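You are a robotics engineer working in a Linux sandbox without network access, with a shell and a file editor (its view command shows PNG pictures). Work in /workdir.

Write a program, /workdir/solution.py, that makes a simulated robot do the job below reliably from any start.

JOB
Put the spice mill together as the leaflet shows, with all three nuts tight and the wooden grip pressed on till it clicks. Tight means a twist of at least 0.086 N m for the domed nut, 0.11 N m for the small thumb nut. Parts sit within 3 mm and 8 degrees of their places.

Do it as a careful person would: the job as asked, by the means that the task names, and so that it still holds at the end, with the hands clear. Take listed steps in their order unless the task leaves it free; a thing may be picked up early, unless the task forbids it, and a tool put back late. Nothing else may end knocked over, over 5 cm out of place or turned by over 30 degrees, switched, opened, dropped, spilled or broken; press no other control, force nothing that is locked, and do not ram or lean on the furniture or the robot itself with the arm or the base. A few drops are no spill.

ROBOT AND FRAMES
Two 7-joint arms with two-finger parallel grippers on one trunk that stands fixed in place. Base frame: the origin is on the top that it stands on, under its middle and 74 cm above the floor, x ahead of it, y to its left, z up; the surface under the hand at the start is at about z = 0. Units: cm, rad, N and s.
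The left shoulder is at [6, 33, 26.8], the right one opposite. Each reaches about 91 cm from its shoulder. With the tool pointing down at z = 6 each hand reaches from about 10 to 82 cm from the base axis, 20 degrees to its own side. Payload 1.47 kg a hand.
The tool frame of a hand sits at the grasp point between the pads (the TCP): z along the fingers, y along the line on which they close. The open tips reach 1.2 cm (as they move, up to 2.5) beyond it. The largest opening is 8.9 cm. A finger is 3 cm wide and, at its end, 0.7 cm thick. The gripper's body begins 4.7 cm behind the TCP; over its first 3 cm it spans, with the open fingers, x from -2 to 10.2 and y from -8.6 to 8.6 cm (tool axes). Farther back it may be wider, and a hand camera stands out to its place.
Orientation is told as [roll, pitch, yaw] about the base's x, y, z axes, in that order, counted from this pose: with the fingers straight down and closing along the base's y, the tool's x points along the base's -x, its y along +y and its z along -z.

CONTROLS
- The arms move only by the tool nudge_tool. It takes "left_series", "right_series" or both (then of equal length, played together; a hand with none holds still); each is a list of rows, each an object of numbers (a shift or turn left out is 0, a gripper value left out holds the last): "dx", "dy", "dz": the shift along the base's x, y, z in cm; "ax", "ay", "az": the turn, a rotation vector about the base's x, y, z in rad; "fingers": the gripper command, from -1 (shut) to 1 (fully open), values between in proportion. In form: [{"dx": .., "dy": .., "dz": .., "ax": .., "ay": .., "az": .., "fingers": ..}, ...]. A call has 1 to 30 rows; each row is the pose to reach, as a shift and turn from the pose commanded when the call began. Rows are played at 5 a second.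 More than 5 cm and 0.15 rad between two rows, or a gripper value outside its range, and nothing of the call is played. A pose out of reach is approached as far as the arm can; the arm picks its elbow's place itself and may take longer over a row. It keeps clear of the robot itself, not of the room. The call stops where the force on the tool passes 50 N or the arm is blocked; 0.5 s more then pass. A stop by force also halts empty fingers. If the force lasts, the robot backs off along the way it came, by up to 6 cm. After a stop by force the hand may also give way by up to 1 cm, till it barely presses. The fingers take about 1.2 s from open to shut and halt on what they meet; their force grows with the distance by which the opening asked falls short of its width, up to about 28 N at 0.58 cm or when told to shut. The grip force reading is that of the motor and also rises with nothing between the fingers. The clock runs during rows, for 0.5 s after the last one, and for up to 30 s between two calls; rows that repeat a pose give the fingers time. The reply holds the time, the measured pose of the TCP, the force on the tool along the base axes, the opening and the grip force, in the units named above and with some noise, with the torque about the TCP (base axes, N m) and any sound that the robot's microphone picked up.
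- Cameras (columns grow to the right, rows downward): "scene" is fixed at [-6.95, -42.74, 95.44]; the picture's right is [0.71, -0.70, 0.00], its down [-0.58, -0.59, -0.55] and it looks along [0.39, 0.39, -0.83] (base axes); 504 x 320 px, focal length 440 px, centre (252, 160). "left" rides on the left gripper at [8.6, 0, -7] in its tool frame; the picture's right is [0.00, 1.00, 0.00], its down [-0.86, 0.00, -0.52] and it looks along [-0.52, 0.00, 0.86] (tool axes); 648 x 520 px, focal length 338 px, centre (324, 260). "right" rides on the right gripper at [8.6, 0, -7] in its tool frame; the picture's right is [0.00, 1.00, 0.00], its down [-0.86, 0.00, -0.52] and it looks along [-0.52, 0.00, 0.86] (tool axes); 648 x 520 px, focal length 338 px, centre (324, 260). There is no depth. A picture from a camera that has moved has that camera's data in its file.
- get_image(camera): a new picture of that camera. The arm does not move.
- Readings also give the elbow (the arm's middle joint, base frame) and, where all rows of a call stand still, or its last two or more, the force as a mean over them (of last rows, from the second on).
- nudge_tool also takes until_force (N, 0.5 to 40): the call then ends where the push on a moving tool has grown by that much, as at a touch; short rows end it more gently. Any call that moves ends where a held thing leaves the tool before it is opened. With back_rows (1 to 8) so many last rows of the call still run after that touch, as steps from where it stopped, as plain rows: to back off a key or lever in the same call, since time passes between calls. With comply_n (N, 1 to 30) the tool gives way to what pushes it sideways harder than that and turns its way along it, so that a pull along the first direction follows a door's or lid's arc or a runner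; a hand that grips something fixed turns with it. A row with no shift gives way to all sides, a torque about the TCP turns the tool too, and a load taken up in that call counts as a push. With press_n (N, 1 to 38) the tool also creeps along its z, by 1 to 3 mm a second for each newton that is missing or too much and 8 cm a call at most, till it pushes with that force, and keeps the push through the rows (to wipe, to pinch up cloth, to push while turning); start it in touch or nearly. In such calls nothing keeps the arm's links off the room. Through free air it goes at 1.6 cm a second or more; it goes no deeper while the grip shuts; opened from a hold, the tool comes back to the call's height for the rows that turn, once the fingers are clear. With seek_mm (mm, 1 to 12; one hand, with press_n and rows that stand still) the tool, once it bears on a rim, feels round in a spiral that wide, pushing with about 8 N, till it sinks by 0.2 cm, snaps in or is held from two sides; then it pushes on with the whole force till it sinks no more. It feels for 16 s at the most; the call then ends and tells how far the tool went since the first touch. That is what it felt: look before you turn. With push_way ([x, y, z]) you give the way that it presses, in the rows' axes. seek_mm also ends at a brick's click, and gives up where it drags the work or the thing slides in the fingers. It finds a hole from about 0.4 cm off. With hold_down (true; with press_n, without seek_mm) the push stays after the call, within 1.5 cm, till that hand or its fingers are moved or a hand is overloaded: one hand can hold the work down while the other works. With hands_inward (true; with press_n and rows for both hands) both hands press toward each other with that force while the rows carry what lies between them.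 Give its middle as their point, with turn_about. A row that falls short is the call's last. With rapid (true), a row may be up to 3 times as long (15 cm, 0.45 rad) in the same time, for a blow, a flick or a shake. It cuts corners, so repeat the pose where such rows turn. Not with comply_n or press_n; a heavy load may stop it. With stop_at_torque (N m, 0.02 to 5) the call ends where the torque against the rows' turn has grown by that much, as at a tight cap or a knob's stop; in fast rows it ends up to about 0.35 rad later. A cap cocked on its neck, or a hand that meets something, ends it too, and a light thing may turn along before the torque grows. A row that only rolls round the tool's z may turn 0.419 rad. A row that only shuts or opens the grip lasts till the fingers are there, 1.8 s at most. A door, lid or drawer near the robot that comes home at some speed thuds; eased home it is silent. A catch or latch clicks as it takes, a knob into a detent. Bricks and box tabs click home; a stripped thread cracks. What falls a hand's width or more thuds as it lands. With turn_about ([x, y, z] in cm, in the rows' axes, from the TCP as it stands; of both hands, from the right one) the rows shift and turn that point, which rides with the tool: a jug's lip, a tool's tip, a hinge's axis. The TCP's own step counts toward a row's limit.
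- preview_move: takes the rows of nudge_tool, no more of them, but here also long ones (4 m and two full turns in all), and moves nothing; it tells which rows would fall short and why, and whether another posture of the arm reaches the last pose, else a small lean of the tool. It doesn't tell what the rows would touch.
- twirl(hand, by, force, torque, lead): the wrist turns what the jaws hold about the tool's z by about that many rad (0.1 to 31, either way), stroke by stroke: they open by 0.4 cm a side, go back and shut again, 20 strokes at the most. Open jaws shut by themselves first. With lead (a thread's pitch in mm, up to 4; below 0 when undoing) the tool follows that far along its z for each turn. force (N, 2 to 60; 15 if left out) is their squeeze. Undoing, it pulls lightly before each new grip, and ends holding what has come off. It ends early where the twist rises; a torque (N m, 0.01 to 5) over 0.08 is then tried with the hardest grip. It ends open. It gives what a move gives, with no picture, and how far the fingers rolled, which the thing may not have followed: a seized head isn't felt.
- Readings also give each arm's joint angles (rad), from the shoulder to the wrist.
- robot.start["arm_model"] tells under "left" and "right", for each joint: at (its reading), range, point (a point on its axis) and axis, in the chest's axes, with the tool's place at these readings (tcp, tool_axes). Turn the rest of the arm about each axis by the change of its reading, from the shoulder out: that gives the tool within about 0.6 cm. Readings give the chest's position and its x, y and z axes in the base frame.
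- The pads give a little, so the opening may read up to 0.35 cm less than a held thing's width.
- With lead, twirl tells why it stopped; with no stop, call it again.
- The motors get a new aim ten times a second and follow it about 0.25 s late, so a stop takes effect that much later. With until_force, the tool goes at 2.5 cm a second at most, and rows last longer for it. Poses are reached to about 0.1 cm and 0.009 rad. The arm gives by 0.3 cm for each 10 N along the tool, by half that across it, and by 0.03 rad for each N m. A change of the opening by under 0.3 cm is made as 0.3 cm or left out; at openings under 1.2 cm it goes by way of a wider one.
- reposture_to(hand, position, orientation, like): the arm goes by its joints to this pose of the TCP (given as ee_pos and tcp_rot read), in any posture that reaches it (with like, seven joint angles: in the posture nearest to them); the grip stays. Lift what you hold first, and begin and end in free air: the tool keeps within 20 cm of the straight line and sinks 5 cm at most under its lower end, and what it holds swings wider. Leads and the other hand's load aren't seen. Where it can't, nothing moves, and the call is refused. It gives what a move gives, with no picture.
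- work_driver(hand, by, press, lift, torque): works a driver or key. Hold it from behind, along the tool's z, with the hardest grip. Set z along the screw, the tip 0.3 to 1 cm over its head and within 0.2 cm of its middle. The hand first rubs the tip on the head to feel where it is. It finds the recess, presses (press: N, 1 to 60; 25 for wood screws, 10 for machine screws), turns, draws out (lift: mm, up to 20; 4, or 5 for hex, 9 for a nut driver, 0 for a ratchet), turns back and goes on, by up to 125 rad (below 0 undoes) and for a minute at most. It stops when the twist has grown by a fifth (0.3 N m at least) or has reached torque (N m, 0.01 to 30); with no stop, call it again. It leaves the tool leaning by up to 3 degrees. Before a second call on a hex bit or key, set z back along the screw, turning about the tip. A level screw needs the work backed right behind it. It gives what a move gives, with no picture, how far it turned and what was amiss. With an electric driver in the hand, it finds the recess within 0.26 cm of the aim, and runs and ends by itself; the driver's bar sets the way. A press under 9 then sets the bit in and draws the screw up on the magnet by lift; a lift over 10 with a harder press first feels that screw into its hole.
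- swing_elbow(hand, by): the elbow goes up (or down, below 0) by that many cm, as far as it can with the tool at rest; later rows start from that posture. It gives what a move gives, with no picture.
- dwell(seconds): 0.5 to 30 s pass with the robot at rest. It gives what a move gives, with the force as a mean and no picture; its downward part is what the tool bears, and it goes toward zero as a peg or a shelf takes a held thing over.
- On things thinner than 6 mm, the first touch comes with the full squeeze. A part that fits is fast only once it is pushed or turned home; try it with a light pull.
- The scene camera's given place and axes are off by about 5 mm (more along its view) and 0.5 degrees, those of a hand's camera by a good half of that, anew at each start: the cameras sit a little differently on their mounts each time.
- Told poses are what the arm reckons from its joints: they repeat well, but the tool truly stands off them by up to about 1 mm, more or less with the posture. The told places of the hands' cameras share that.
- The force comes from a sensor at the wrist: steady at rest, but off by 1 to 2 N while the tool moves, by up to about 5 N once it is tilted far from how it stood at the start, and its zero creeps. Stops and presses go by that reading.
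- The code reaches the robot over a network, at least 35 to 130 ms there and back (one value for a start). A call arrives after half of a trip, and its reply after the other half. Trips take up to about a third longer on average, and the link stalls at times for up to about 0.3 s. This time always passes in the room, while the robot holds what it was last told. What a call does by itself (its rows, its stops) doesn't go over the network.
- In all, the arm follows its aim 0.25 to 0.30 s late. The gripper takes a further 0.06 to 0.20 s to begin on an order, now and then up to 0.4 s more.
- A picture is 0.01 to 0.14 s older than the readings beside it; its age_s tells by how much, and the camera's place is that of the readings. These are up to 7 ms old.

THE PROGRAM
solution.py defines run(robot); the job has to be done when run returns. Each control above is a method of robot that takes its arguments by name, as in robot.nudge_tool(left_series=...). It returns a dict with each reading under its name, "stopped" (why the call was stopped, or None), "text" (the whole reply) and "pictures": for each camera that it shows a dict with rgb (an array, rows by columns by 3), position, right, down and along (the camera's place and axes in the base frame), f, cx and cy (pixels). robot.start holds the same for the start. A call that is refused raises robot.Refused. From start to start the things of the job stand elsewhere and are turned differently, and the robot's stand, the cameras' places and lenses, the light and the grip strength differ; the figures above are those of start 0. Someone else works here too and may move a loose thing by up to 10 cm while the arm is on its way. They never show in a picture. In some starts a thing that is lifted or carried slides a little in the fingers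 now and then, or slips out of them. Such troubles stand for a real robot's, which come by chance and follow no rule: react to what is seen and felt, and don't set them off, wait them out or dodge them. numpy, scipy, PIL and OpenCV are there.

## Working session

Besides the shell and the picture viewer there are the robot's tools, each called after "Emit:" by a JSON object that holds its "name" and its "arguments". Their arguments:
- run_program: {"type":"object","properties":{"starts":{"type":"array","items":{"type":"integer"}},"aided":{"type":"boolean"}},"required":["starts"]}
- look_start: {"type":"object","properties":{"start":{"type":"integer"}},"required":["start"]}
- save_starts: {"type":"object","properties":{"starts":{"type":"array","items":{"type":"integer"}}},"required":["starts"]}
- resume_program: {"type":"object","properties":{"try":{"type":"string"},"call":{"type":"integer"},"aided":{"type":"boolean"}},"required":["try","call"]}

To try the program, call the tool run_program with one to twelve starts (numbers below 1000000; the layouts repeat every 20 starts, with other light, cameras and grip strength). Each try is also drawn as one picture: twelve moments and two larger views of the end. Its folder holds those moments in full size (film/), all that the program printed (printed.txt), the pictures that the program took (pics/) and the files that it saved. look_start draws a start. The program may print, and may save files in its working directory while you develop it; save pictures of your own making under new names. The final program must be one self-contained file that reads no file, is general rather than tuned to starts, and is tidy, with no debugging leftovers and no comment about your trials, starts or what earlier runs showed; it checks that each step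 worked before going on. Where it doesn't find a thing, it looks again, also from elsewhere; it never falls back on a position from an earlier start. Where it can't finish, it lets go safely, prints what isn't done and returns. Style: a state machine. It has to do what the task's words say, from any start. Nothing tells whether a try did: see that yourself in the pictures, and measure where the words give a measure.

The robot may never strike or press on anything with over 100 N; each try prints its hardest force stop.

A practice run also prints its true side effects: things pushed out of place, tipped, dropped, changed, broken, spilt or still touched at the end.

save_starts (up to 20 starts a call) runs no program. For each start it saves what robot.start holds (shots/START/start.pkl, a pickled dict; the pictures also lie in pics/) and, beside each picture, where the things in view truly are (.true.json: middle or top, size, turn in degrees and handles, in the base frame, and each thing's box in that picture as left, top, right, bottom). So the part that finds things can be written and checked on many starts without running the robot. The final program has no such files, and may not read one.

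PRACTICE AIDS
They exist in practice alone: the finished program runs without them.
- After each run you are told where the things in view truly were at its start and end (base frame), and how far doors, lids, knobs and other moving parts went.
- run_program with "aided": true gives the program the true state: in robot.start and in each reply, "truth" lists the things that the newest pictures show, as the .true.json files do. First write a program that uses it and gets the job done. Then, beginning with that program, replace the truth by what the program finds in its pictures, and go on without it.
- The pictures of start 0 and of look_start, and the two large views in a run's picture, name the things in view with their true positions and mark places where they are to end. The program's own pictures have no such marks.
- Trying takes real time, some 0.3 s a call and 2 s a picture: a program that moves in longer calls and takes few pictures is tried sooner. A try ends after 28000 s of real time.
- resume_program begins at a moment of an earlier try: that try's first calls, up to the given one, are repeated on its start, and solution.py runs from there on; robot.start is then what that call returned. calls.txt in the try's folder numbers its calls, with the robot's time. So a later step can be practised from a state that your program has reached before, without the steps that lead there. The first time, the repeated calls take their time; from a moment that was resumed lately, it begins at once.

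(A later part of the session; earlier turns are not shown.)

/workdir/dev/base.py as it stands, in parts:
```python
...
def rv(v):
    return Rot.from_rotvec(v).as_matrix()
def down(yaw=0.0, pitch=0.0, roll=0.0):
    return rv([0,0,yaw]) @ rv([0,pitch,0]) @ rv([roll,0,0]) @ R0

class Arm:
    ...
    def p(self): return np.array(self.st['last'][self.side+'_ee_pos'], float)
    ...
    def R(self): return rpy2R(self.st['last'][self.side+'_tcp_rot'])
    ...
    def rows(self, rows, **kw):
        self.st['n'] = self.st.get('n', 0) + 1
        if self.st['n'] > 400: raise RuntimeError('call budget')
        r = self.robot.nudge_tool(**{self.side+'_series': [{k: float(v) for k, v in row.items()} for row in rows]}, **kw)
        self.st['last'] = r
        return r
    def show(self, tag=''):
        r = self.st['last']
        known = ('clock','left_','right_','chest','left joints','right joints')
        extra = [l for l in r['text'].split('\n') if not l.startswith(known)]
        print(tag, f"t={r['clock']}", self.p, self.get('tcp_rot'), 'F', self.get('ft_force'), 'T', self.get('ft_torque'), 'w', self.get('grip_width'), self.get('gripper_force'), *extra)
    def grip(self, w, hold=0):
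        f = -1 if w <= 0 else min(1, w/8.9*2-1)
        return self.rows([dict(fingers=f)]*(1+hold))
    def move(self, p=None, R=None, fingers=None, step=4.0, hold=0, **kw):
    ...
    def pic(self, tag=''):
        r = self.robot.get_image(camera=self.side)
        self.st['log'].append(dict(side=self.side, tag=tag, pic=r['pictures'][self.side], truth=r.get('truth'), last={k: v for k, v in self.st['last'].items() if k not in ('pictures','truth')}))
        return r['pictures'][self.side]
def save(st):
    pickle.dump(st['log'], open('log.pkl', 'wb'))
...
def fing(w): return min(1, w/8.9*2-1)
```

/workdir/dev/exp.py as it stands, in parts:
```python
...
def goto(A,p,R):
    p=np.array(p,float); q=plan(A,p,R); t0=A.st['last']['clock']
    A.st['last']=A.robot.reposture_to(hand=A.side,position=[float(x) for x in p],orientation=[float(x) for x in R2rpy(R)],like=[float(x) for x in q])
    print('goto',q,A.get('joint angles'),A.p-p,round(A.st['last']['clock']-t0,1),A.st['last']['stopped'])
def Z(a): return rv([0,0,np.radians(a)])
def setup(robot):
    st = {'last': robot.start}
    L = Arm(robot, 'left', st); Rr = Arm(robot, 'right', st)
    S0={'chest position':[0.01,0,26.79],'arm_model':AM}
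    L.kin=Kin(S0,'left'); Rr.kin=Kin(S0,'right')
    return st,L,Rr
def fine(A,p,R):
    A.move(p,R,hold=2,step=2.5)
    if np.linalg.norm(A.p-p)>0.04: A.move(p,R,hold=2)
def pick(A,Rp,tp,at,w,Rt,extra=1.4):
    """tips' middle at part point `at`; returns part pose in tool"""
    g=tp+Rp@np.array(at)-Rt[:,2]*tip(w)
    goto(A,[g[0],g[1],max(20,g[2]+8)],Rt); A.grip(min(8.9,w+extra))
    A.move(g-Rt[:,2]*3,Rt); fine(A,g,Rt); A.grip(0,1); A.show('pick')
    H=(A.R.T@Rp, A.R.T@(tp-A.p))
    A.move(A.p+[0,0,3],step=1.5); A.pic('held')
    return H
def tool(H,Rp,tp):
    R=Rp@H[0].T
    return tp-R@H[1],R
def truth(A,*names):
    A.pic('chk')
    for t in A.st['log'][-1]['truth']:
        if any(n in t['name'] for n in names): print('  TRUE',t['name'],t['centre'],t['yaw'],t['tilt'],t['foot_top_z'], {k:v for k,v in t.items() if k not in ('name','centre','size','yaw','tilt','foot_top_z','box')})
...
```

```bash
cd /workdir; cut -c1-250 $(ls -d runs/* | tail -1)/printed.txt | head -12
```

```text
goto [-0.24 -0.45 -0.1   2.67  0.62  0.73  2.3 ] [-0.27 -0.45 -0.08  2.67  0.63  0.74  2.3 ] [0.04 0.02 0.02] 5.5 None
pick t=93.9 [43.35 39.03  4.17] [-0.32 -0.42  0.  ] F [-1.5 -0.6  0.7] T [ 0.1  -0.13  0.12] w 4.81 27.2
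goto [ 0.72 -0.31  0.14  2.39 -0.37  0.84 -2.01] [ 0.7  -0.31  0.16  2.39 -0.36  0.83 -2.02] [ 0.03  0.02 -0.  ] 5.8 None
STOP t=110.8 [37.89  3.54 11.55] [ 0.   -0.41  0.04] F [-2.2 -0.1 -0.1] T [ 0.06 -0.18  0.04] w 4.81 27.9 stopped in row 7 (left hand): the force on the tool changed by as much as was asked; the commanded pose now lies on the row's line, as far along
ring t=110.8 [37.89  3.54 11.55] [ 0.   -0.41  0.04] F [-2.2 -0.1 -0.1] T [ 0.06 -0.18  0.04] w 4.81 27.9 stopped in row 7 (left hand): the force on the tool changed by as much as was asked; the commanded pose now lies on the row's line, as far along
depth [38.52  3.53  7.85]
  TRUE spice mill box [38.5, 3.7, 4.8] -88.0 0 [0.0, 9.5] {}
  TRUE mill spindle [38.4, 3.7, 11.5] -88.0 0 [4.9, 18.2] {}
  TRUE cone burr [38.4, 3.7, 8.2] 63.0 0 [7.2, 9.2] {}
  TRUE ring burr [38.4, 3.8, 8.6] 95.0 11 [6.9, 10.3] {}
goto [ 0.06 -0.94 -0.01  2.84 -0.01  1.24 -1.51] [ 0.08 -0.93 -0.03  2.84 -0.02  1.24 -1.5 ] [-0.03  0.05 -0.05] 1.8 None
pick t=124.0 [28.05 31.98  6.65] [-0.    0.    1.57] F [-1.7  0.   0.6] T [ 0.   -0.21  0.01] w 7.8 27.1
```

```bash
cd /workdir; sed -n '66,78p' runs/010_start0/calls.txt | tr '\n' ';'; cat dev/base.py dev/exp.py > solution.py; cat >> solution.py <<'EOF'

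def run(robot):
    st,L,Rr=setup(robot)
    RB,B=Z(2.4),np.array([38.5,3.65,0])
    bp=lambda *v: B+RB@np.array(v)
    A=L
    try:
        A.show('start')
        about=[float(x) for x in np.array([38.52,3.53,7.85])-A.p]
        for a in (-0.08,0.16):
            n=8
            A.rows([dict(az=a*(i+1)/n) for i in range(n)],press_n=3,push_way=[0,0,-1],turn_about=about); A.show('wiggle')
            if A.p[2]<11.2: break
        A.move(A.p+[0,0,-0.7],step=0.35,until_force=3); A.show('ring')
        A.grip(5.6); A.move(A.p-A.R[:,2]*4); A.move(A.p+[-3,0,14]); truth(A,'ring','box','cone')
        H=pick(A,Z(90),np.array([28.03,31.95,0.8]),(0,0,4.2),7.8,down(np.pi/2))
        A.move(A.p+[0,0,18]); goto(A,*tool(H,RB,bp(0,0,20))); fine(A,*tool(H,RB,bp(0,0,15.5)))
        A.move(*tool(H,RB,bp(0,0,7.5)),step=0.5,until_force=5); A.show('hopper'); print('depth',A.p+A.R@H[1])
        A.grip(8.9); A.move(A.p+[0,0,12]); truth(A,'hopper','box')
        goto(A,[30,35,30],down(0.5))
        A=Rr
        H=pick(A,Z(0),np.array([26.2,-29.95,0.8]),(0,0,1.2),2.2,down(-np.pi/2))
        A.move(A.p+[0,0,12]); p,R=tool(H,Z(55),bp(0,6.8,20)); goto(A,p,R); fine(A,*tool(H,Z(55),bp(0,6.8,10.2)))
        A.move(*tool(H,Z(55),bp(0,6.8,8)),step=0.3,until_force=3); A.show('nut'); print('depth',A.p+A.R@H[1])
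        S=1.92
        A.rows([dict(az=-S*(i+1)/6) for i in range(6)],press_n=3); A.show('turn'); truth(A,'thumb')
        for k in range(3):
            A.rows([dict(fingers=fing(2.7))]+[dict(az=S*(i+1)/5) for i in range(5)]+[dict(az=S),dict(az=S,fingers=-1)]); A.show('back')
            A.rows([dict(az=-S*(i+1)/5,dz=-0.01*(i+1)) for i in range(5)],stop_at_torque=0.15); A.show('turn')
        truth(A,'thumb')
        st['last']=robot.twirl(hand='right',by=-0.1,force=15,lead=1); A.show('twirl')
    finally:
        save(st)
EOF
```

```text
66 95.0 s get_image;67 96.8 s nudge_tool;68 102.6 s reposture_to;69 103.8 s nudge_tool;70 105.0 s nudge_tool;71 106.3 s nudge_tool;72 107.5 s nudge_tool;73 108.7 s nudge_tool;74 108.8 s get_image;75 110.8 s nudge_tool;76 110.8 s get_image;77 112.1 s nudge_tool;78 113.3 s nudge_tool;
```

```bash
cd /workdir; sed -i '/robot.twirl/d' solution.py
```

```text
(no output)
```

Emit:
{"name": "resume_program", "arguments": {"try": "010_start0", "call": 75, "aided": true}}

```text
start 0: the program ran to its end; ended at 179 s after 44 calls; force stops 0; side effects: spice nut is still touched; picture: runs/011_start0/film.png
truly, at the start (base frame, cm): spice mill box middle [38.5, 3.7, 4.8], turned -88.0 degrees; spice drawer middle [25.6, 20.5, 2.4], turned -90.0 degrees; mill spindle middle [41.5, 19.3, 7.4], turned -90.0 degrees; cone burr middle [43.4, 24.7, 1.8], turned 61.0 degrees; ring burr middle [43.9, 38.1, 1.6], turned 84.0 degrees; red hopper middle [28.0, 32.0, 3.3], turned 0.0 degrees; hopper cover middle [33.4, -34.5, 1.9], turned 5.0 degrees; spacer collar middle [27.6, -20.4, 1.3], turned 171.0 degrees; iron crank middle [45.0, -28.3, 2.0], turned -2.0 degrees; crank washer middle [22.5, -15.0, 2.0],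 turned -90.0 degrees; small thumb nut middle [22.5, -25.8, 1.8], turned -90.0 degrees; small thumb nut middle [26.2, -29.9, 1.8], turned 74.0 degrees; domed nut middle [47.4, -16.2, 1.6], turned -80.0 degrees; wooden crank grip middle [44.2, -35.5, 1.3], turned -98.0 degrees; spice mill leaflet middle [58.4, 9.3, 13.3], turned -91.0 degrees; burr board middle [32.5, 26.5, 1.9], turned -90.0 degrees
truly, at the end (base frame, cm): spice mill box middle [38.5, 3.8, 4.8], turned -88.0 degrees; spice drawer middle [36.4, 3.7, 2.8], turned -88.0 degrees; mill spindle middle [38.5, 3.7, 11.5], turned -88.0 degrees; cone burr middle [38.5, 3.8, 8.2], turned 63.0 degrees; ring burr middle [38.4, 3.8, 8.2], turned 90.0 degrees; red hopper middle [38.5, 3.7, 10.5], turned -88.0 degrees; hopper cover middle [33.4, -34.5, 1.9], turned 5.0 degrees; spacer collar middle [27.6, -20.4, 1.3], turned 171.0 degrees; iron crank middle [45.0, -28.3, 2.0], turned -2.0 degrees; small thumb nut middle [38.2, 10.6, 9.9], turned 49.0 degrees; domed nut middle [47.4, -16.2, 1.6], turned -80.0 degrees; wooden crank grip middle [44.2, -35.5, 1.3], turned -98.0 degrees; spice mill leaflet middle [58.4, 9.3, 13.3], turned -91.0 degrees; burr board middle [32.5, 26.5, 1.9], turned -90.0 degrees; crank board middle [32.5, -22.5, 1.3], turned -90.0 degrees; yellow napkin middle [59.1, 47.2, 2.1], its own corners [[64.1, 57.1, 0.6], [58.9, 49.1, 0.1], [58.2, 37.3, 0.1], [59.7, 49.0, 6.4]], 17% lying open
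d): the force on the tool changed by as much as was asked; the commanded pose now lies on the row's line, as far along as the tool got
hopper t=136.8 [38.49  3.59 13.93] [ 0.   -0.    0.04] F [-0.4 -0.2 -1.3] T [ 0.03 -0.05  0.01] w 7.8 27.5 stopped in row 16 (left hand): the force on the tool changed by as much as was asked; the commanded pose now lies on the row's line, as far along as the tool got
depth [38.53  3.62  8.08]
  TRUE spice mill box [38.5, 3.7, 4.8] -88.0 0 [0.0, 9.5] {}
  TRUE red hopper [38.5, 3.6, 10.5] -88.0 0 [8.0, 13.0] {}
  TRUE hopper cover [33.4, -34.5, 1.9] 5.0 11 [-0.2, 4.1] {}
goto [ 0.22 -0.86 -0.2   2.5  -0.15  1.49 -2.54] [ 0.21 -0.87 -0.19  2.51 -0.14  1.49 -2.55] [-0.03  0.04  0.03] 1.9 None
goto [ 0.15 -1.02 -0.    2.87 -0.    1.29 -1.42] [ 0.15 -1.02  0.01  2.87  0.    1.29 -1.42] [-0.01 -0.02 -0.06] 2.1 None
pick t=150.9 [ 26.28 -30.02   4.49] [-0.    0.   -1.57] F [ 0.3 -0.2  0.1] T [0.01 0.03 0.  ] w 2.15 28.2
goto [ 0.83  0.24  0.11  1.72 -0.02  1.19 -1.58] [ 0.81  0.24  0.13  1.72 -0.03  1.19 -1.58] [ 0.04  0.07 -0.02] 2.2 None
STOP t=160.3 [38.31 10.49 13.  ] [-0.01  0.   -0.61] F [-0.7 -0.3 -0.2] T [ 0.04 -0.04  0.  ] w 2.15 27.8 stopped in row 6 (right hand): the force on the tool changed by as much as was asked; the commanded pose now lies on the row's line, as far along as the tool got
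nut t=160.3 [38.31 10.49 13.  ] [-0.01  0.   -0.61] F [-0.7 -0.3 -0.2] T [ 0.04 -0.04  0.  ] w 2.15 27.8 stopped in row 6 (right hand): the force on the tool changed by as much as was asked; the commanded pose now lies on the row's line, as far along as the tool got
depth [38.2  10.46  9.31]
turn t=162.1 [38.15 10.47 12.67] [-0.01 -0.   -2.54] F [-3.8 -2.6  3. ] T [0.01 0.07 0.02] w 2.12 27.9
  TRUE small thumb nut [38.2, 10.6, 10.0] 20.0 0 [9.0, 11.0] {}
back t=166.1 [38.33 10.43 12.52] [-0.    0.   -0.61] F [-0.2 -0.7  0.3] T [0.   0.   0.03] w 2.2 27.6
turn t=167.7 [38.1  10.42 12.5 ] [-0.   -0.01 -2.53] F [-4.3 -3.   1.9] T [-0.05  0.12  0.03] w 2.2 28.1
back t=171.6 [38.34 10.43 12.5 ] [-0.    0.   -0.61] F [-1.3 -2.1  0. ] T [ 0.01 -0.02  0.01] w 2.2 28.0
turn t=173.2 [38.08 10.42 12.49] [-0.01 -0.   -2.53] F [-4.3 -3.4  2.5] T [-0.04  0.12  0.02] w 2.2 27.4
back t=177.0 [38.28 10.47 12.5 ] [-0.   -0.   -0.61] F [-0.9 -1.6  0.3] T [0.   0.02 0.01] w 2.12 27.8
turn t=178.7 [38.12 10.47 12.49] [-0.01 -0.   -2.53] F [-5.1 -3.8  3.9] T [-0.1   0.07  0.02] w 2.12 28.1
  TRUE small thumb nut [38.2, 10.6, 9.9] 49.0 0 [8.9, 10.9] {}
```

```bash
cd /workdir; cut -c1-250 $(ls -d runs/* | tail -1)/printed.txt | head -16; tail -3 $(ls -d runs/* | tail -1)/calls.txt
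```

```text
start t=110.8 [37.89  3.56 11.55] [ 0.   -0.41  0.04] F [-2.2 -0.1 -0.1] T [ 0.06 -0.18  0.04] w 4.81 28.0 stopped in row 7 (left hand): the force on the tool changed by as much as was asked; the commanded pose now lies on the row's line, as far alon
wiggle t=113.0 [37.88  3.69 11.  ] [ 0.   -0.4  -0.02] F [-1.2  0.2  2.6] T [ 0.14 -0.14  0.36] w 4.81 27.0
STOP t=114.1 [37.79  3.66 10.84] [ 0.   -0.4  -0.03] F [-0.8 -0.1  0.8] T [ 0.   -0.1   0.05] w 4.81 27.5 stopped in row 2 (left hand): the force on the tool changed by as much as was asked; the commanded pose now lies on the row's line, as far along
ring t=114.1 [37.79  3.66 10.84] [ 0.   -0.4  -0.03] F [-0.8 -0.1  0.8] T [ 0.   -0.1   0.05] w 4.81 27.5 stopped in row 2 (left hand): the force on the tool changed by as much as was asked; the commanded pose now lies on the row's line, as far along
  TRUE spice mill box [38.5, 3.7, 4.8] -88.0 0 [0.0, 9.5] {}
  TRUE cone burr [38.4, 3.7, 8.2] 63.0 0 [7.2, 9.2] {}
  TRUE ring burr [38.4, 3.7, 8.2] 90.0 0 [7.2, 9.2] {}
goto [ 0.06 -0.94 -0.01  2.84 -0.01  1.24 -1.51] [ 0.08 -0.94 -0.04  2.84 -0.03  1.24 -1.5 ] [-0.05  0.06 -0.03] 1.8 None
pick t=125.6 [28.02 31.94  6.65] [-0.01  0.    1.57] F [-1.2 -0.1 -0.3] T [ 0.03 -0.12  0.01] w 7.8 27.2
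goto [ 0.73 -0.13  0.    2.09  0.01  1.17 -2.37] [ 0.62 -0.13  0.1   2.09  0.02  1.17 -2.38] [ 0.05 -0.08 -0.02] 1.8 None
STOP t=136.8 [38.49  3.59 13.93] [ 0.   -0.    0.04] F [-0.4 -0.2 -1.3] T [ 0.03 -0.05  0.01] w 7.8 27.5 stopped in row 16 (left hand): the force on the tool changed by as much as was asked; the commanded pose now lies on the row's line, as far along
hopper t=136.8 [38.49  3.59 13.93] [ 0.   -0.    0.04] F [-0.4 -0.2 -1.3] T [ 0.03 -0.05  0.01] w 7.8 27.5 stopped in row 16 (left hand): the force on the tool changed by as much as was asked; the commanded pose now lies on the row's line, as far alo
depth [38.53  3.62  8.08]
  TRUE spice mill box [38.5, 3.7, 4.8] -88.0 0 [0.0, 9.5] {}
  TRUE red hopper [38.5, 3.6, 10.5] -88.0 0 [8.0, 13.0] {}
  TRUE hopper cover [33.4, -34.5, 1.9] 5.0 11 [-0.2, 4.1] {}
117 177.0 s nudge_tool
118 178.7 s nudge_tool
119 178.8 s get_image
```

```bash
cd /workdir; cat dev/base.py dev/exp.py > solution.py; cat >> solution.py <<'EOF'

def run(robot):
    st,L,Rr=setup(robot)
    RB,B=Z(2.4),np.array([38.5,3.68,0])
    bp=lambda *v: B+RB@np.array(v)
    A=Rr
    try:
        A.grip(2.8); A.move([38.2,10.5,12.5],down(-0.8),hold=1); A.show('start')
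        for k in range(3):
            st['last']=robot.twirl(hand='right',by=(4 if k==0 else 25),force=15,lead=1,torque=0.16); A.show('twirl')
            truth(A,'thumb','box')
            if k and A.p[2]<11.95: break
        A.move(A.p+[0,0,14]); truth(A,'thumb')
        Rp=rv([0.2,0,0]); tp=np.array([33.35,-34.2,0.65])
        H=pick(A,Rp,tp,(0,0,1.6),2.35,Rp@down(-0.6))
        A.move(A.p+[0,0,18]); goto(A,*tool(H,RB,bp(0,0,21))); fine(A,*tool(H,RB,bp(0,0,18.8))); A.pic('before')
        A.move(*tool(H,RB,bp(0,0,12)),step=0.5,until_force=4); A.show('cover'); print('depth',A.p+A.R@H[1])
        A.grip(3.2); A.move(A.p+[0,0,8]); truth(A,'cover','box')
        H=pick(A,Z(0),np.array([27.56,-20.44,0.8]),(0,0,0.2),2.6,down(-0.6))
        A.move(A.p+[0,0,18]); goto(A,*tool(H,RB,bp(0,0,21))); fine(A,*tool(H,RB,bp(0,0,18.6))); A.pic('before')
        A.move(*tool(H,RB,bp(0,0,14)),step=0.5,until_force=4); A.show('collar'); print('depth',A.p+A.R@H[1])
        A.grip(3.4); A.move(A.p+[0,0,8]); truth(A,'collar','spindle')
        H=pick(A,Z(-1.5),np.array([40.75,-28.23,0.8]),(0.3,0,0.15),2.2,down(np.radians(-1.5)))
        RC=RB@Z(-90)
        A.move(A.p+[0,0,18]); goto(A,*tool(H,RC,bp(0,0,21))); fine(A,*tool(H,RC,bp(0,0,18.6))); A.pic('before')
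        A.move(*tool(H,RC,bp(0,0,15)),step=0.4,until_force=3); A.show('crank'); print('depth',A.p+A.R@H[1]); truth(A,'crank','spindle')
    finally:
        save(st)
EOF
```

```text
(no output)
```

Emit:
{"name": "resume_program", "arguments": {"try": "011_start0", "call": 118, "aided": true}}

```text
start 0: the program ran to its end; ended at 319 s after 59 calls; force stops 0; side effects: spice crank is still touched; picture: runs/012_start0/film.png
truly, at the start (base frame, cm): spice mill box middle [38.5, 3.7, 4.8], turned -88.0 degrees; spice drawer middle [25.6, 20.5, 2.4], turned -90.0 degrees; mill spindle middle [41.5, 19.3, 7.4], turned -90.0 degrees; cone burr middle [43.4, 24.7, 1.8], turned 61.0 degrees; ring burr middle [43.9, 38.1, 1.6], turned 84.0 degrees; red hopper middle [28.0, 32.0, 3.3], turned 0.0 degrees; hopper cover middle [33.4, -34.5, 1.9], turned 5.0 degrees; spacer collar middle [27.6, -20.4, 1.3], turned 171.0 degrees; iron crank middle [45.0, -28.3, 2.0], turned -2.0 degrees; crank washer middle [22.5, -15.0, 2.0], turned -90.0 degrees; small thumb nut middle [22.5, -25.8, 1.8], turned -90.0 degrees; small thumb nut middle [26.2, -29.9, 1.8], turned 74.0 degrees; domed nut middle [47.4, -16.2, 1.6], turned -80.0 degrees; wooden crank grip middle [44.2, -35.5, 1.3], turned -98.0 degrees; spice mill leaflet middle [58.4, 9.3, 13.3], turned -91.0 degrees; burr board middle [32.5, 26.5, 1.9], turned -90.0 degrees
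truly, at the end (base frame, cm): spice mill box middle [35.6, 1.4, 4.8], turned -94.0 degrees; spice drawer middle [33.5, 1.4, 2.8], turned -94.0 degrees; mill spindle middle [35.5, 1.4, 11.5], turned -105.0 degrees; cone burr middle [35.5, 1.3, 8.2], turned 54.0 degrees; ring burr middle [35.5, 1.3, 8.2], turned 85.0 degrees; red hopper middle [35.5, 1.3, 10.5], turned -94.0 degrees; hopper cover middle [47.5, 10.6, 1.6], turned 164.0 degrees; spacer collar middle [40.3, 5.1, 7.7], turned 66.0 degrees; iron crank middle [38.6, -0.5, 16.1], turned -88.0 degrees; crank washer middle [22.5, -15.0, 2.0], turned -90.0 degrees; small thumb nut middle [22.5, -25.8, 1.8], turned -90.0 degrees; small thumb nut middle [36.0, 8.2, 9.8], turned -37.0 degrees; domed nut middle [47.4, -16.2, 1.6], turned -80.0 degrees; wooden crank grip middle [44.2, -35.5, 1.3], turned -98.0 degrees; spice mill leaflet middle [58.6, 9.3, 13.3], turned -91.0 degrees; burr board middle [32.5, 26.5, 1.9], turned -90.0 degrees
] {}
  TRUE small thumb nut [22.5, -25.8, 1.8] -90.0 0 [0.8, 2.8] {}
  TRUE small thumb nut [36.0, 8.2, 9.8] -37.0 0 [8.8, 10.8] {}
goto [ 0.23 -0.71 -0.41  2.69 -0.07  1.13 -2.6 ] [ 0.25 -0.71 -0.43  2.69 -0.09  1.13 -2.58] [ 0.01 -0.02  0.  ] 4.1 None
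pick t=264.9 [ 33.44 -34.99   4.65] [ 0.16  0.11 -0.59] F [-0.4 -0.9  0.6] T [-0.01  0.01  0.01] w 2.35 28.0
goto [ 0.74  0.06  0.1   1.9  -0.01  1.18 -1.73] [ 0.67  0.06  0.18  1.9  -0.01  1.19 -1.73] [ 0.03 -0.08  0.05] 2.8 None
STOP t=275.4 [38.61  3.73 21.35] [-0.01  0.01 -0.55] F [ 0.2 -0.4 -1. ] T [0.07 0.04 0.  ] w 2.35 27.9 stopped in row 5 (right hand): the force on the tool changed by as much as was asked; the commanded pose now lies on the row's line, as far along as the tool got
cover t=275.4 [38.61  3.73 21.35] [-0.01  0.01 -0.55] F [ 0.2 -0.4 -1. ] T [0.07 0.04 0.  ] w 2.35 27.9 stopped in row 5 (right hand): the force on the tool changed by as much as was asked; the commanded pose now lies on the row's line, as far along as the tool got
depth [38.49  3.72 17.27]
  TRUE spice mill box [35.6, 1.4, 4.8] -94.0 0 [0.0, 9.5] {}
  TRUE hopper cover [47.5, 10.6, 1.6] 164.0 155 [-1.5, 4.8] {}
goto [ 0.47 -0.79  0.05  2.77  0.04  1.17 -2.05] [ 0.48 -0.8   0.04  2.77  0.03  1.16 -2.05] [ 0.03 -0.05  0.01] 2.0 None
pick t=287.1 [ 27.57 -20.41   3.51] [-0.    0.   -0.61] F [ 0.3 -0.4  0.3] T [0.06 0.04 0.01] w 2.61 27.9
goto [ 0.74  0.06  0.1   1.94 -0.01  1.14 -1.73] [ 0.69  0.07  0.16  1.93 -0.01  1.15 -1.72] [-0.01  0.03 -0.03] 1.8 None
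collar t=296.8 [38.49  3.74 16.66] [ 0.    0.01 -0.57] F [ 0.4 -0.4  0.2] T [0.07 0.05 0.  ] w 2.61 28.3
depth [38.48  3.73 13.95]
  TRUE mill spindle [35.5, 1.4, 11.5] -105.0 0 [4.9, 18.2] {}
  TRUE spacer collar [40.3, 5.1, 7.7] 66.0 180 [7.2, 8.2] {}
goto [ 1.1  -0.58 -0.87  2.46 -0.48  1.13 -2.57] [ 1.08 -0.56 -0.85  2.46 -0.46  1.12 -2.59] [ 0.    0.03 -0.02] 1.9 None
pick t=308.4 [ 41.05 -28.18   3.52] [-0.    0.   -0.03] F [-0.4 -0.5  0.5] T [0.07 0.   0.01] w 2.2 27.9
goto [ 0.81  0.06  0.03  1.95  0.    1.14 -0.77] [ 0.95  0.06 -0.11  1.94  0.01  1.14 -0.77] [-0.01  0.09  0.02] 3.0 None
crank t=319.2 [38.54  3.39 17.67] [-0.    0.   -1.54] F [ 0.2 -0.7 -0.6] T [0.13 0.04 0.  ] w 2.2 27.5
depth [38.48  3.69 14.95]
  TRUE mill spindle [35.5, 1.4, 11.5] -105.0 0 [4.9, 18.2] {}
  TRUE iron crank [38.6, -0.5, 16.2] -88.0 0 [14.9, 17.4] {}
  TRUE crank washer [22.5, -15.0, 2.0] -90.0 0 [1.8, 2.1] {}
  TRUE wooden crank grip [44.2, -35.5, 1.3] -98.0 88 [-0.6, 3.2] {}
```

```bash
cd /workdir; sed 's/stopped in row.*as far along as the tool got//' $(ls -d runs/* | tail -1)/printed.txt | grep -v '^STOP\|^goto' | cut -c1-420; tail -3 $(ls -d runs/* | tail -1)/calls.txt
```

```text
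start t=184.2 [38.46 10.47 12.48] [-0.    0.   -0.79] F [0.3 0.1 0.4] T [-0.02  0.04  0.  ] w 2.75 0.0
twirl t=193.4 [38.22 10.67 12.46] [ 0.   -0.01  1.49] F [ 0.3 -0.5  0.1] T [0.08 0.05 0.  ] w 3.28 0.2 fingers rolled: 3.997 strokes: 2
  TRUE spice mill box [38.5, 3.8, 4.8] -88.0 0 [0.0, 9.5] {}
  TRUE small thumb nut [38.2, 10.6, 9.8] 180.0 0 [8.8, 10.8] {}
twirl t=250.1 [37.87  9.93 12.66] [-0.01  0.01 -2.48] F [0.7 0.1 0.1] T [ 0.02 -0.04  0.01] w 0.0 21.6 fingers rolled: 4.677 strokes: 3 stopped: the grip shut on nothing
  TRUE spice mill box [35.6, 1.4, 4.8] -94.0 0 [0.0, 9.5] {}
twirl t=252.3 [37.86  9.93 12.65] [-0.01  0.01 -2.48] F [0.6 0.1 0. ] T [ 0.04 -0.03  0.01] w 0.0 21.7 fingers rolled: 0.0 strokes: 0 stopped: the jaws are shut, and hold nothing
  TRUE spice mill box [35.6, 1.4, 4.8] -94.0 0 [0.0, 9.5] {}
  TRUE small thumb nut [22.5, -25.8, 1.8] -90.0 0 [0.8, 2.8] {}
  TRUE small thumb nut [36.0, 8.2, 9.8] -37.0 0 [8.8, 10.8] {}
pick t=264.9 [ 33.44 -34.99   4.65] [ 0.16  0.11 -0.59] F [-0.4 -0.9  0.6] T [-0.01  0.01  0.01] w 2.35 28.0
cover t=275.4 [38.61  3.73 21.35] [-0.01  0.01 -0.55] F [ 0.2 -0.4 -1. ] T [0.07 0.04 0.  ] w 2.35 27.9 
depth [38.49  3.72 17.27]
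  TRUE spice mill box [35.6, 1.4, 4.8] -94.0 0 [0.0, 9.5] {}
  TRUE hopper cover [47.5, 10.6, 1.6] 164.0 155 [-1.5, 4.8] {}
pick t=287.1 [ 27.57 -20.41   3.51] [-0.    0.   -0.61] F [ 0.3 -0.4  0.3] T [0.06 0.04 0.01] w 2.61 27.9
collar t=296.8 [38.49  3.74 16.66] [ 0.    0.01 -0.57] F [ 0.4 -0.4  0.2] T [0.07 0.05 0.  ] w 2.61 28.3
depth [38.48  3.73 13.95]
  TRUE mill spindle [35.5, 1.4, 11.5] -105.0 0 [4.9, 18.2] {}
  TRUE spacer collar [40.3, 5.1, 7.7] 66.0 180 [7.2, 8.2] {}
pick t=308.4 [ 41.05 -28.18   3.52] [-0.    0.   -0.03] F [-0.4 -0.5  0.5] T [0.07 0.   0.01] w 2.2 27.9
crank t=319.2 [38.54  3.39 17.67] [-0.    0.   -1.54] F [ 0.2 -0.7 -0.6] T [0.13 0.04 0.  ] w 2.2 27.5
depth [38.48  3.69 14.95]
  TRUE mill spindle [35.5, 1.4, 11.5] -105.0 0 [4.9, 18.2] {}
  TRUE iron crank [38.6, -0.5, 16.2] -88.0 0 [14.9, 17.4] {}
  TRUE crank washer [22.5, -15.0, 2.0] -90.0 0 [1.8, 2.1] {}
  TRUE wooden crank grip [44.2, -35.5, 1.3] -98.0 88 [-0.6, 3.2] {}
175 316.6 s get_image
176 319.2 s nudge_tool
177 319.3 s get_image
```

```bash
cd /workdir; ls; ls runs dev; cat dev/base.py dev/exp.py
```

```text
dev
m1.png
m2.png
m3.png
pics
runs
shots
solution.py
start0
dev:
ba0.py
ba1.py
base.py
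dims.py
exp.py
kin.py
mont.py
shape.py

runs:
002_start12
003_start0
004_start0
005_start0
006_start0
007_start8
008_start0
009_start0
010_start0
011_start0
012_start0
import numpy as np, cv2, pickle, json
from scipy.spatial.transform import Rotation as Rot
np.set_printoptions(precision=2,suppress=True,linewidth=200)
R0 = np.diag([-1.0, 1.0, -1.0])
CAM_P = np.array([8.6, 0, -7.0])

def rpy2R(rpy):
    return Rot.from_euler('xyz', rpy).as_matrix() @ R0
def R2rpy(R):
    return Rot.from_matrix(R @ R0.T).as_euler('xyz')
def rv(v):
    return Rot.from_rotvec(v).as_matrix()
def down(yaw=0.0, pitch=0.0, roll=0.0):
    return rv([0,0,yaw]) @ rv([0,pitch,0]) @ rv([roll,0,0]) @ R0

class Arm:
    def __init__(self, robot, side, st):
        self.robot, self.side, self.st = robot, side, st
        st.setdefault('log', [])
    @property
    def p(self): return np.array(self.st['last'][self.side+'_ee_pos'], float)
    @property
    def R(self): return rpy2R(self.st['last'][self.side+'_tcp_rot'])
    def get(self, k): return np.array(self.st['last'][self.side+'_'+k])
    def rows(self, rows, **kw):
        self.st['n'] = self.st.get('n', 0) + 1
        if self.st['n'] > 400: raise RuntimeError('call budget')
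        r = self.robot.nudge_tool(**{self.side+'_series': [{k: float(v) for k, v in row.items()} for row in rows]}, **kw)
        self.st['last'] = r
        return r
    def show(self, tag=''):
        r = self.st['last']
        known = ('clock','left_','right_','chest','left joints','right joints')
        extra = [l for l in r['text'].split('\n') if not l.startswith(known)]
        print(tag, f"t={r['clock']}", self.p, self.get('tcp_rot'), 'F', self.get('ft_force'), 'T', self.get('ft_torque'), 'w', self.get('grip_width'), self.get('gripper_force'), *extra)
    def grip(self, w, hold=0):
        f = -1 if w <= 0 else min(1, w/8.9*2-1)
        return self.rows([dict(fingers=f)]*(1+hold))
    def move(self, p=None, R=None, fingers=None, step=4.0, hold=0, **kw):
        p = self.p if p is None else np.array(p, float)
        R = self.R if R is None else R
        for _ in range(3):
            d = p - self.p
            w = Rot.from_matrix(R @ self.R.T).as_rotvec()
            n = max(1, int(np.ceil(max(np.linalg.norm(d)/step, np.linalg.norm(w)/0.14))))
            m = min(n, 30-hold)
            rows = []
            for i in list(range(1, m+1)) + [m]*hold:
                a, b = d*i/n, w*i/n
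                row = dict(dx=a[0], dy=a[1], dz=a[2], ax=b[0], ay=b[1], az=b[2])
                if fingers is not None: row['fingers'] = fingers
                rows.append(row)
            r = self.rows(rows, **kw)
            if r['stopped']:
                self.show('STOP')
                return r
            if 'out of reach' in r['text']:
                self.show('SHORT'); raise RuntimeError('fell short')
            if m == n: return r
        raise RuntimeError('move too long')
    def look(self, target, dist, R):
        along = R @ np.array([-0.518, 0, 0.855])
        c = np.array(target) - along*dist
        self.move(c - R @ CAM_P, R, hold=2)
        return self.pic()
    def pic(self, tag=''):
        r = self.robot.get_image(camera=self.side)
        self.st['log'].append(dict(side=self.side, tag=tag, pic=r['pictures'][self.side], truth=r.get('truth'), last={k: v for k, v in self.st['last'].items() if k not in ('pictures','truth')}))
        return r['pictures'][self.side]
def save(st):
    pickle.dump(st['log'], open('log.pkl', 'wb'))
def tip(w): return np.sqrt(30.25-(w/2-0.9)**2)-2.99
def fing(w): return min(1, w/8.9*2-1)
def skew(a): return np.array([[0,-a[2],a[1]],[a[2],0,-a[0]],[-a[1],a[0],0]])
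class Kin:
    def __init__(s, start, side):
        m=start['arm_model'][side]; o=np.array(start['chest position'])
        s.q0=np.array(m['at']); s.lim=np.array(m['range']); s.pt=np.array(m['point'])+o; s.ax=np.array(m['axis']); s.ax/=np.linalg.norm(s.ax,axis=1,keepdims=True)
        s.tcp=np.array(m['tcp'])+o; s.Rt=np.array(m['tool_axes']).T
        s.K=np.array([skew(a) for a in s.ax]); s.K2=s.K@s.K
    def fk(s,q):
        d=q-s.q0
        Rs=np.eye(3)+np.sin(d)[:,None,None]*s.K+(1-np.cos(d))[:,None,None]*s.K2
        R=np.eye(3); t=np.zeros(3); P=[];A=[]
        for i in range(7):
            p=R@s.pt[i]+t; P.append(p); A.append(R@s.ax[i])
            R=R@Rs[i]; t=p-R@s.pt[i]
        return R@s.tcp+t,R@s.Rt,np.array(P),np.array(A)
    def ik(s,p,R,q,margin=0.05,it=60):
        q=q.copy()
        for _ in range(it):
            t,Rt,P,A=s.fk(q)
            e=np.r_[(p-t)/30,cv2.Rodrigues(R@Rt.T)[0].ravel()]
            if np.abs(e).max()<1e-3: return q
            J=np.r_[np.cross(A,t-P).T/30,A.T]
            for k in range(2):
                dq=J.T@np.linalg.solve(J@J.T+1e-4*np.eye(6),e)
                blk=((q<=s.lim[:,0]+margin)&(dq<0))|((q>=s.lim[:,1]-margin)&(dq>0))
                if not blk.any(): break
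                J[:,blk]=0
            q=np.clip(q+dq*min(1,0.4/(np.abs(dq).max()+1e-9)),s.lim[:,0]+margin,s.lim[:,1]-margin)
        return None

def plan(A,p,R):
    k=A.kin; sg=1 if A.side=='right' else -1
    w=p-R[:,2]*22-k.pt[1]; az=np.arctan2(w[1],w[0]); best=None
    for sw in (0,-0.5,0.5):
      for q7 in (-2.4,0,2.4):
        q=k.ik(p,R,np.array([sg*az-0.8*sw,-0.4,sw,2.3,0,1.0,q7]),margin=0.1)
        if q is None: continue
        c=abs(q[2])+0.5*abs(q[4])+3*max(0,abs(q[6])-2.6)+2*max(0,0.5-q[5])+0.05*np.abs(q-A.get('joint angles')).sum()
        if best is None or c<best[0]: best=(c,q)
    return best[1]
def goto(A,p,R):
    p=np.array(p,float); q=plan(A,p,R); t0=A.st['last']['clock']
    A.st['last']=A.robot.reposture_to(hand=A.side,position=[float(x) for x in p],orientation=[float(x) for x in R2rpy(R)],like=[float(x) for x in q])
    print('goto',q,A.get('joint angles'),A.p-p,round(A.st['last']['clock']-t0,1),A.st['last']['stopped'])
def Z(a): return rv([0,0,np.radians(a)])
def setup(robot):
    st = {'last': robot.start}
    L = Arm(robot, 'left', st); Rr = Arm(robot, 'right', st)
    S0={'chest position':[0.01,0,26.79],'arm_model':AM}
    L.kin=Kin(S0,'left'); Rr.kin=Kin(S0,'right')
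    return st,L,Rr
def fine(A,p,R):
    A.move(p,R,hold=2,step=2.5)
    if np.linalg.norm(A.p-p)>0.04: A.move(p,R,hold=2)
def pick(A,Rp,tp,at,w,Rt,extra=1.4):
    """tips' middle at part point `at`; returns part pose in tool"""
    g=tp+Rp@np.array(at)-Rt[:,2]*tip(w)
    goto(A,[g[0],g[1],max(20,g[2]+8)],Rt); A.grip(min(8.9,w+extra))
    A.move(g-Rt[:,2]*3,Rt); fine(A,g,Rt); A.grip(0,1); A.show('pick')
    H=(A.R.T@Rp, A.R.T@(tp-A.p))
    A.move(A.p+[0,0,3],step=1.5); A.pic('held')
    return H
def tool(H,Rp,tp):
    R=Rp@H[0].T
    return tp-R@H[1],R
def truth(A,*names):
    A.pic('chk')
    for t in A.st['log'][-1]['truth']:
        if any(n in t['name'] for n in names): print('  TRUE',t['name'],t['centre'],t['yaw'],t['tilt'],t['foot_top_z'], {k:v for k,v in t.items() if k not in ('name','centre','size','yaw','tilt','foot_top_z','box')})
AM={'left': {'at': [1.04842, -0.37088, -0.3817, 2.16595, -0.13875, 1.32139, -2.41815], 'range': [[-3.05433, 3.05433], [-2.02458, 2.05949], [-3.05433, 3.05433], [-0.05236, 3.15905], [-3.05433, 3.05433], [-1.65806, 3.10669], [-3.05433, 3.05433]], 'point': [[6.0, 33.0, 0.0], [6.0, 33.0, 0.0], [0.7, 42.2, 27.31], [4.66, 39.24, 29.08], [31.65, 16.79, 28.16], [31.65, 16.79, 28.16], [37.35, 11.73, 18.49]], 'axis': [[0.0, 0.0, -1.0], [0.8666, 0.4989, 0.0], [0.1808, -0.3141, -0.932], [0.6311, 0.7639, -0.135], [-0.726, 0.6429, 0.244], [0.6628, 0.7488, -0.0009], [-0.0016, 0.0026, 1.0]], 'slides': [False, False, False, False, False, False, False], 'tcp': [37.38, 11.69, 3.51], 'tool_axes': [[-1.0, 0.0012, -0.0016], [0.0012, 1.0, -0.0026], [0.0016, -0.0026, -1.0]]}, 'right': {'at': [1.27741, -0.78103, -0.71611, 2.19336, -0.48084, 1.58825, -2.42653], 'range': [[-3.05433, 3.05433], [-2.02458, 2.05949], [-3.05433, 3.05433], [-0.05236, 3.15905], [-3.05433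, 3.05433], [-1.65806, 3.10669], [-3.05433, 3.05433]], 'point': [[6.0, -33.0, 0.0], [6.0, -33.0, 0.0], [0.04, -52.75, 20.81], [4.15, -51.05, 23.6], [32.27, -31.39, 31.07], [32.27, -31.39, 31.07], [38.01, -26.41, 21.37]], 'axis': [[0.0, 0.0, 1.0], [-0.9573, 0.2891, 0.0], [-0.2036, -0.674, 0.7102], [-0.5874, 0.6644, 0.4622], [0.7551, 0.6554, 0.0174], [-0.6555, 0.7552, -0.0003], [0.0001, -0.0003, -1.0]], 'slides': [False, False, False, False, False, False, False], 'tcp': [38.01, -26.41, 6.39], 'tool_axes': [[-1.0, 0.0002, -0.0001], [0.0002, 1.0, -0.0003], [0.0001, -0.0003, -1.0]]}}
```

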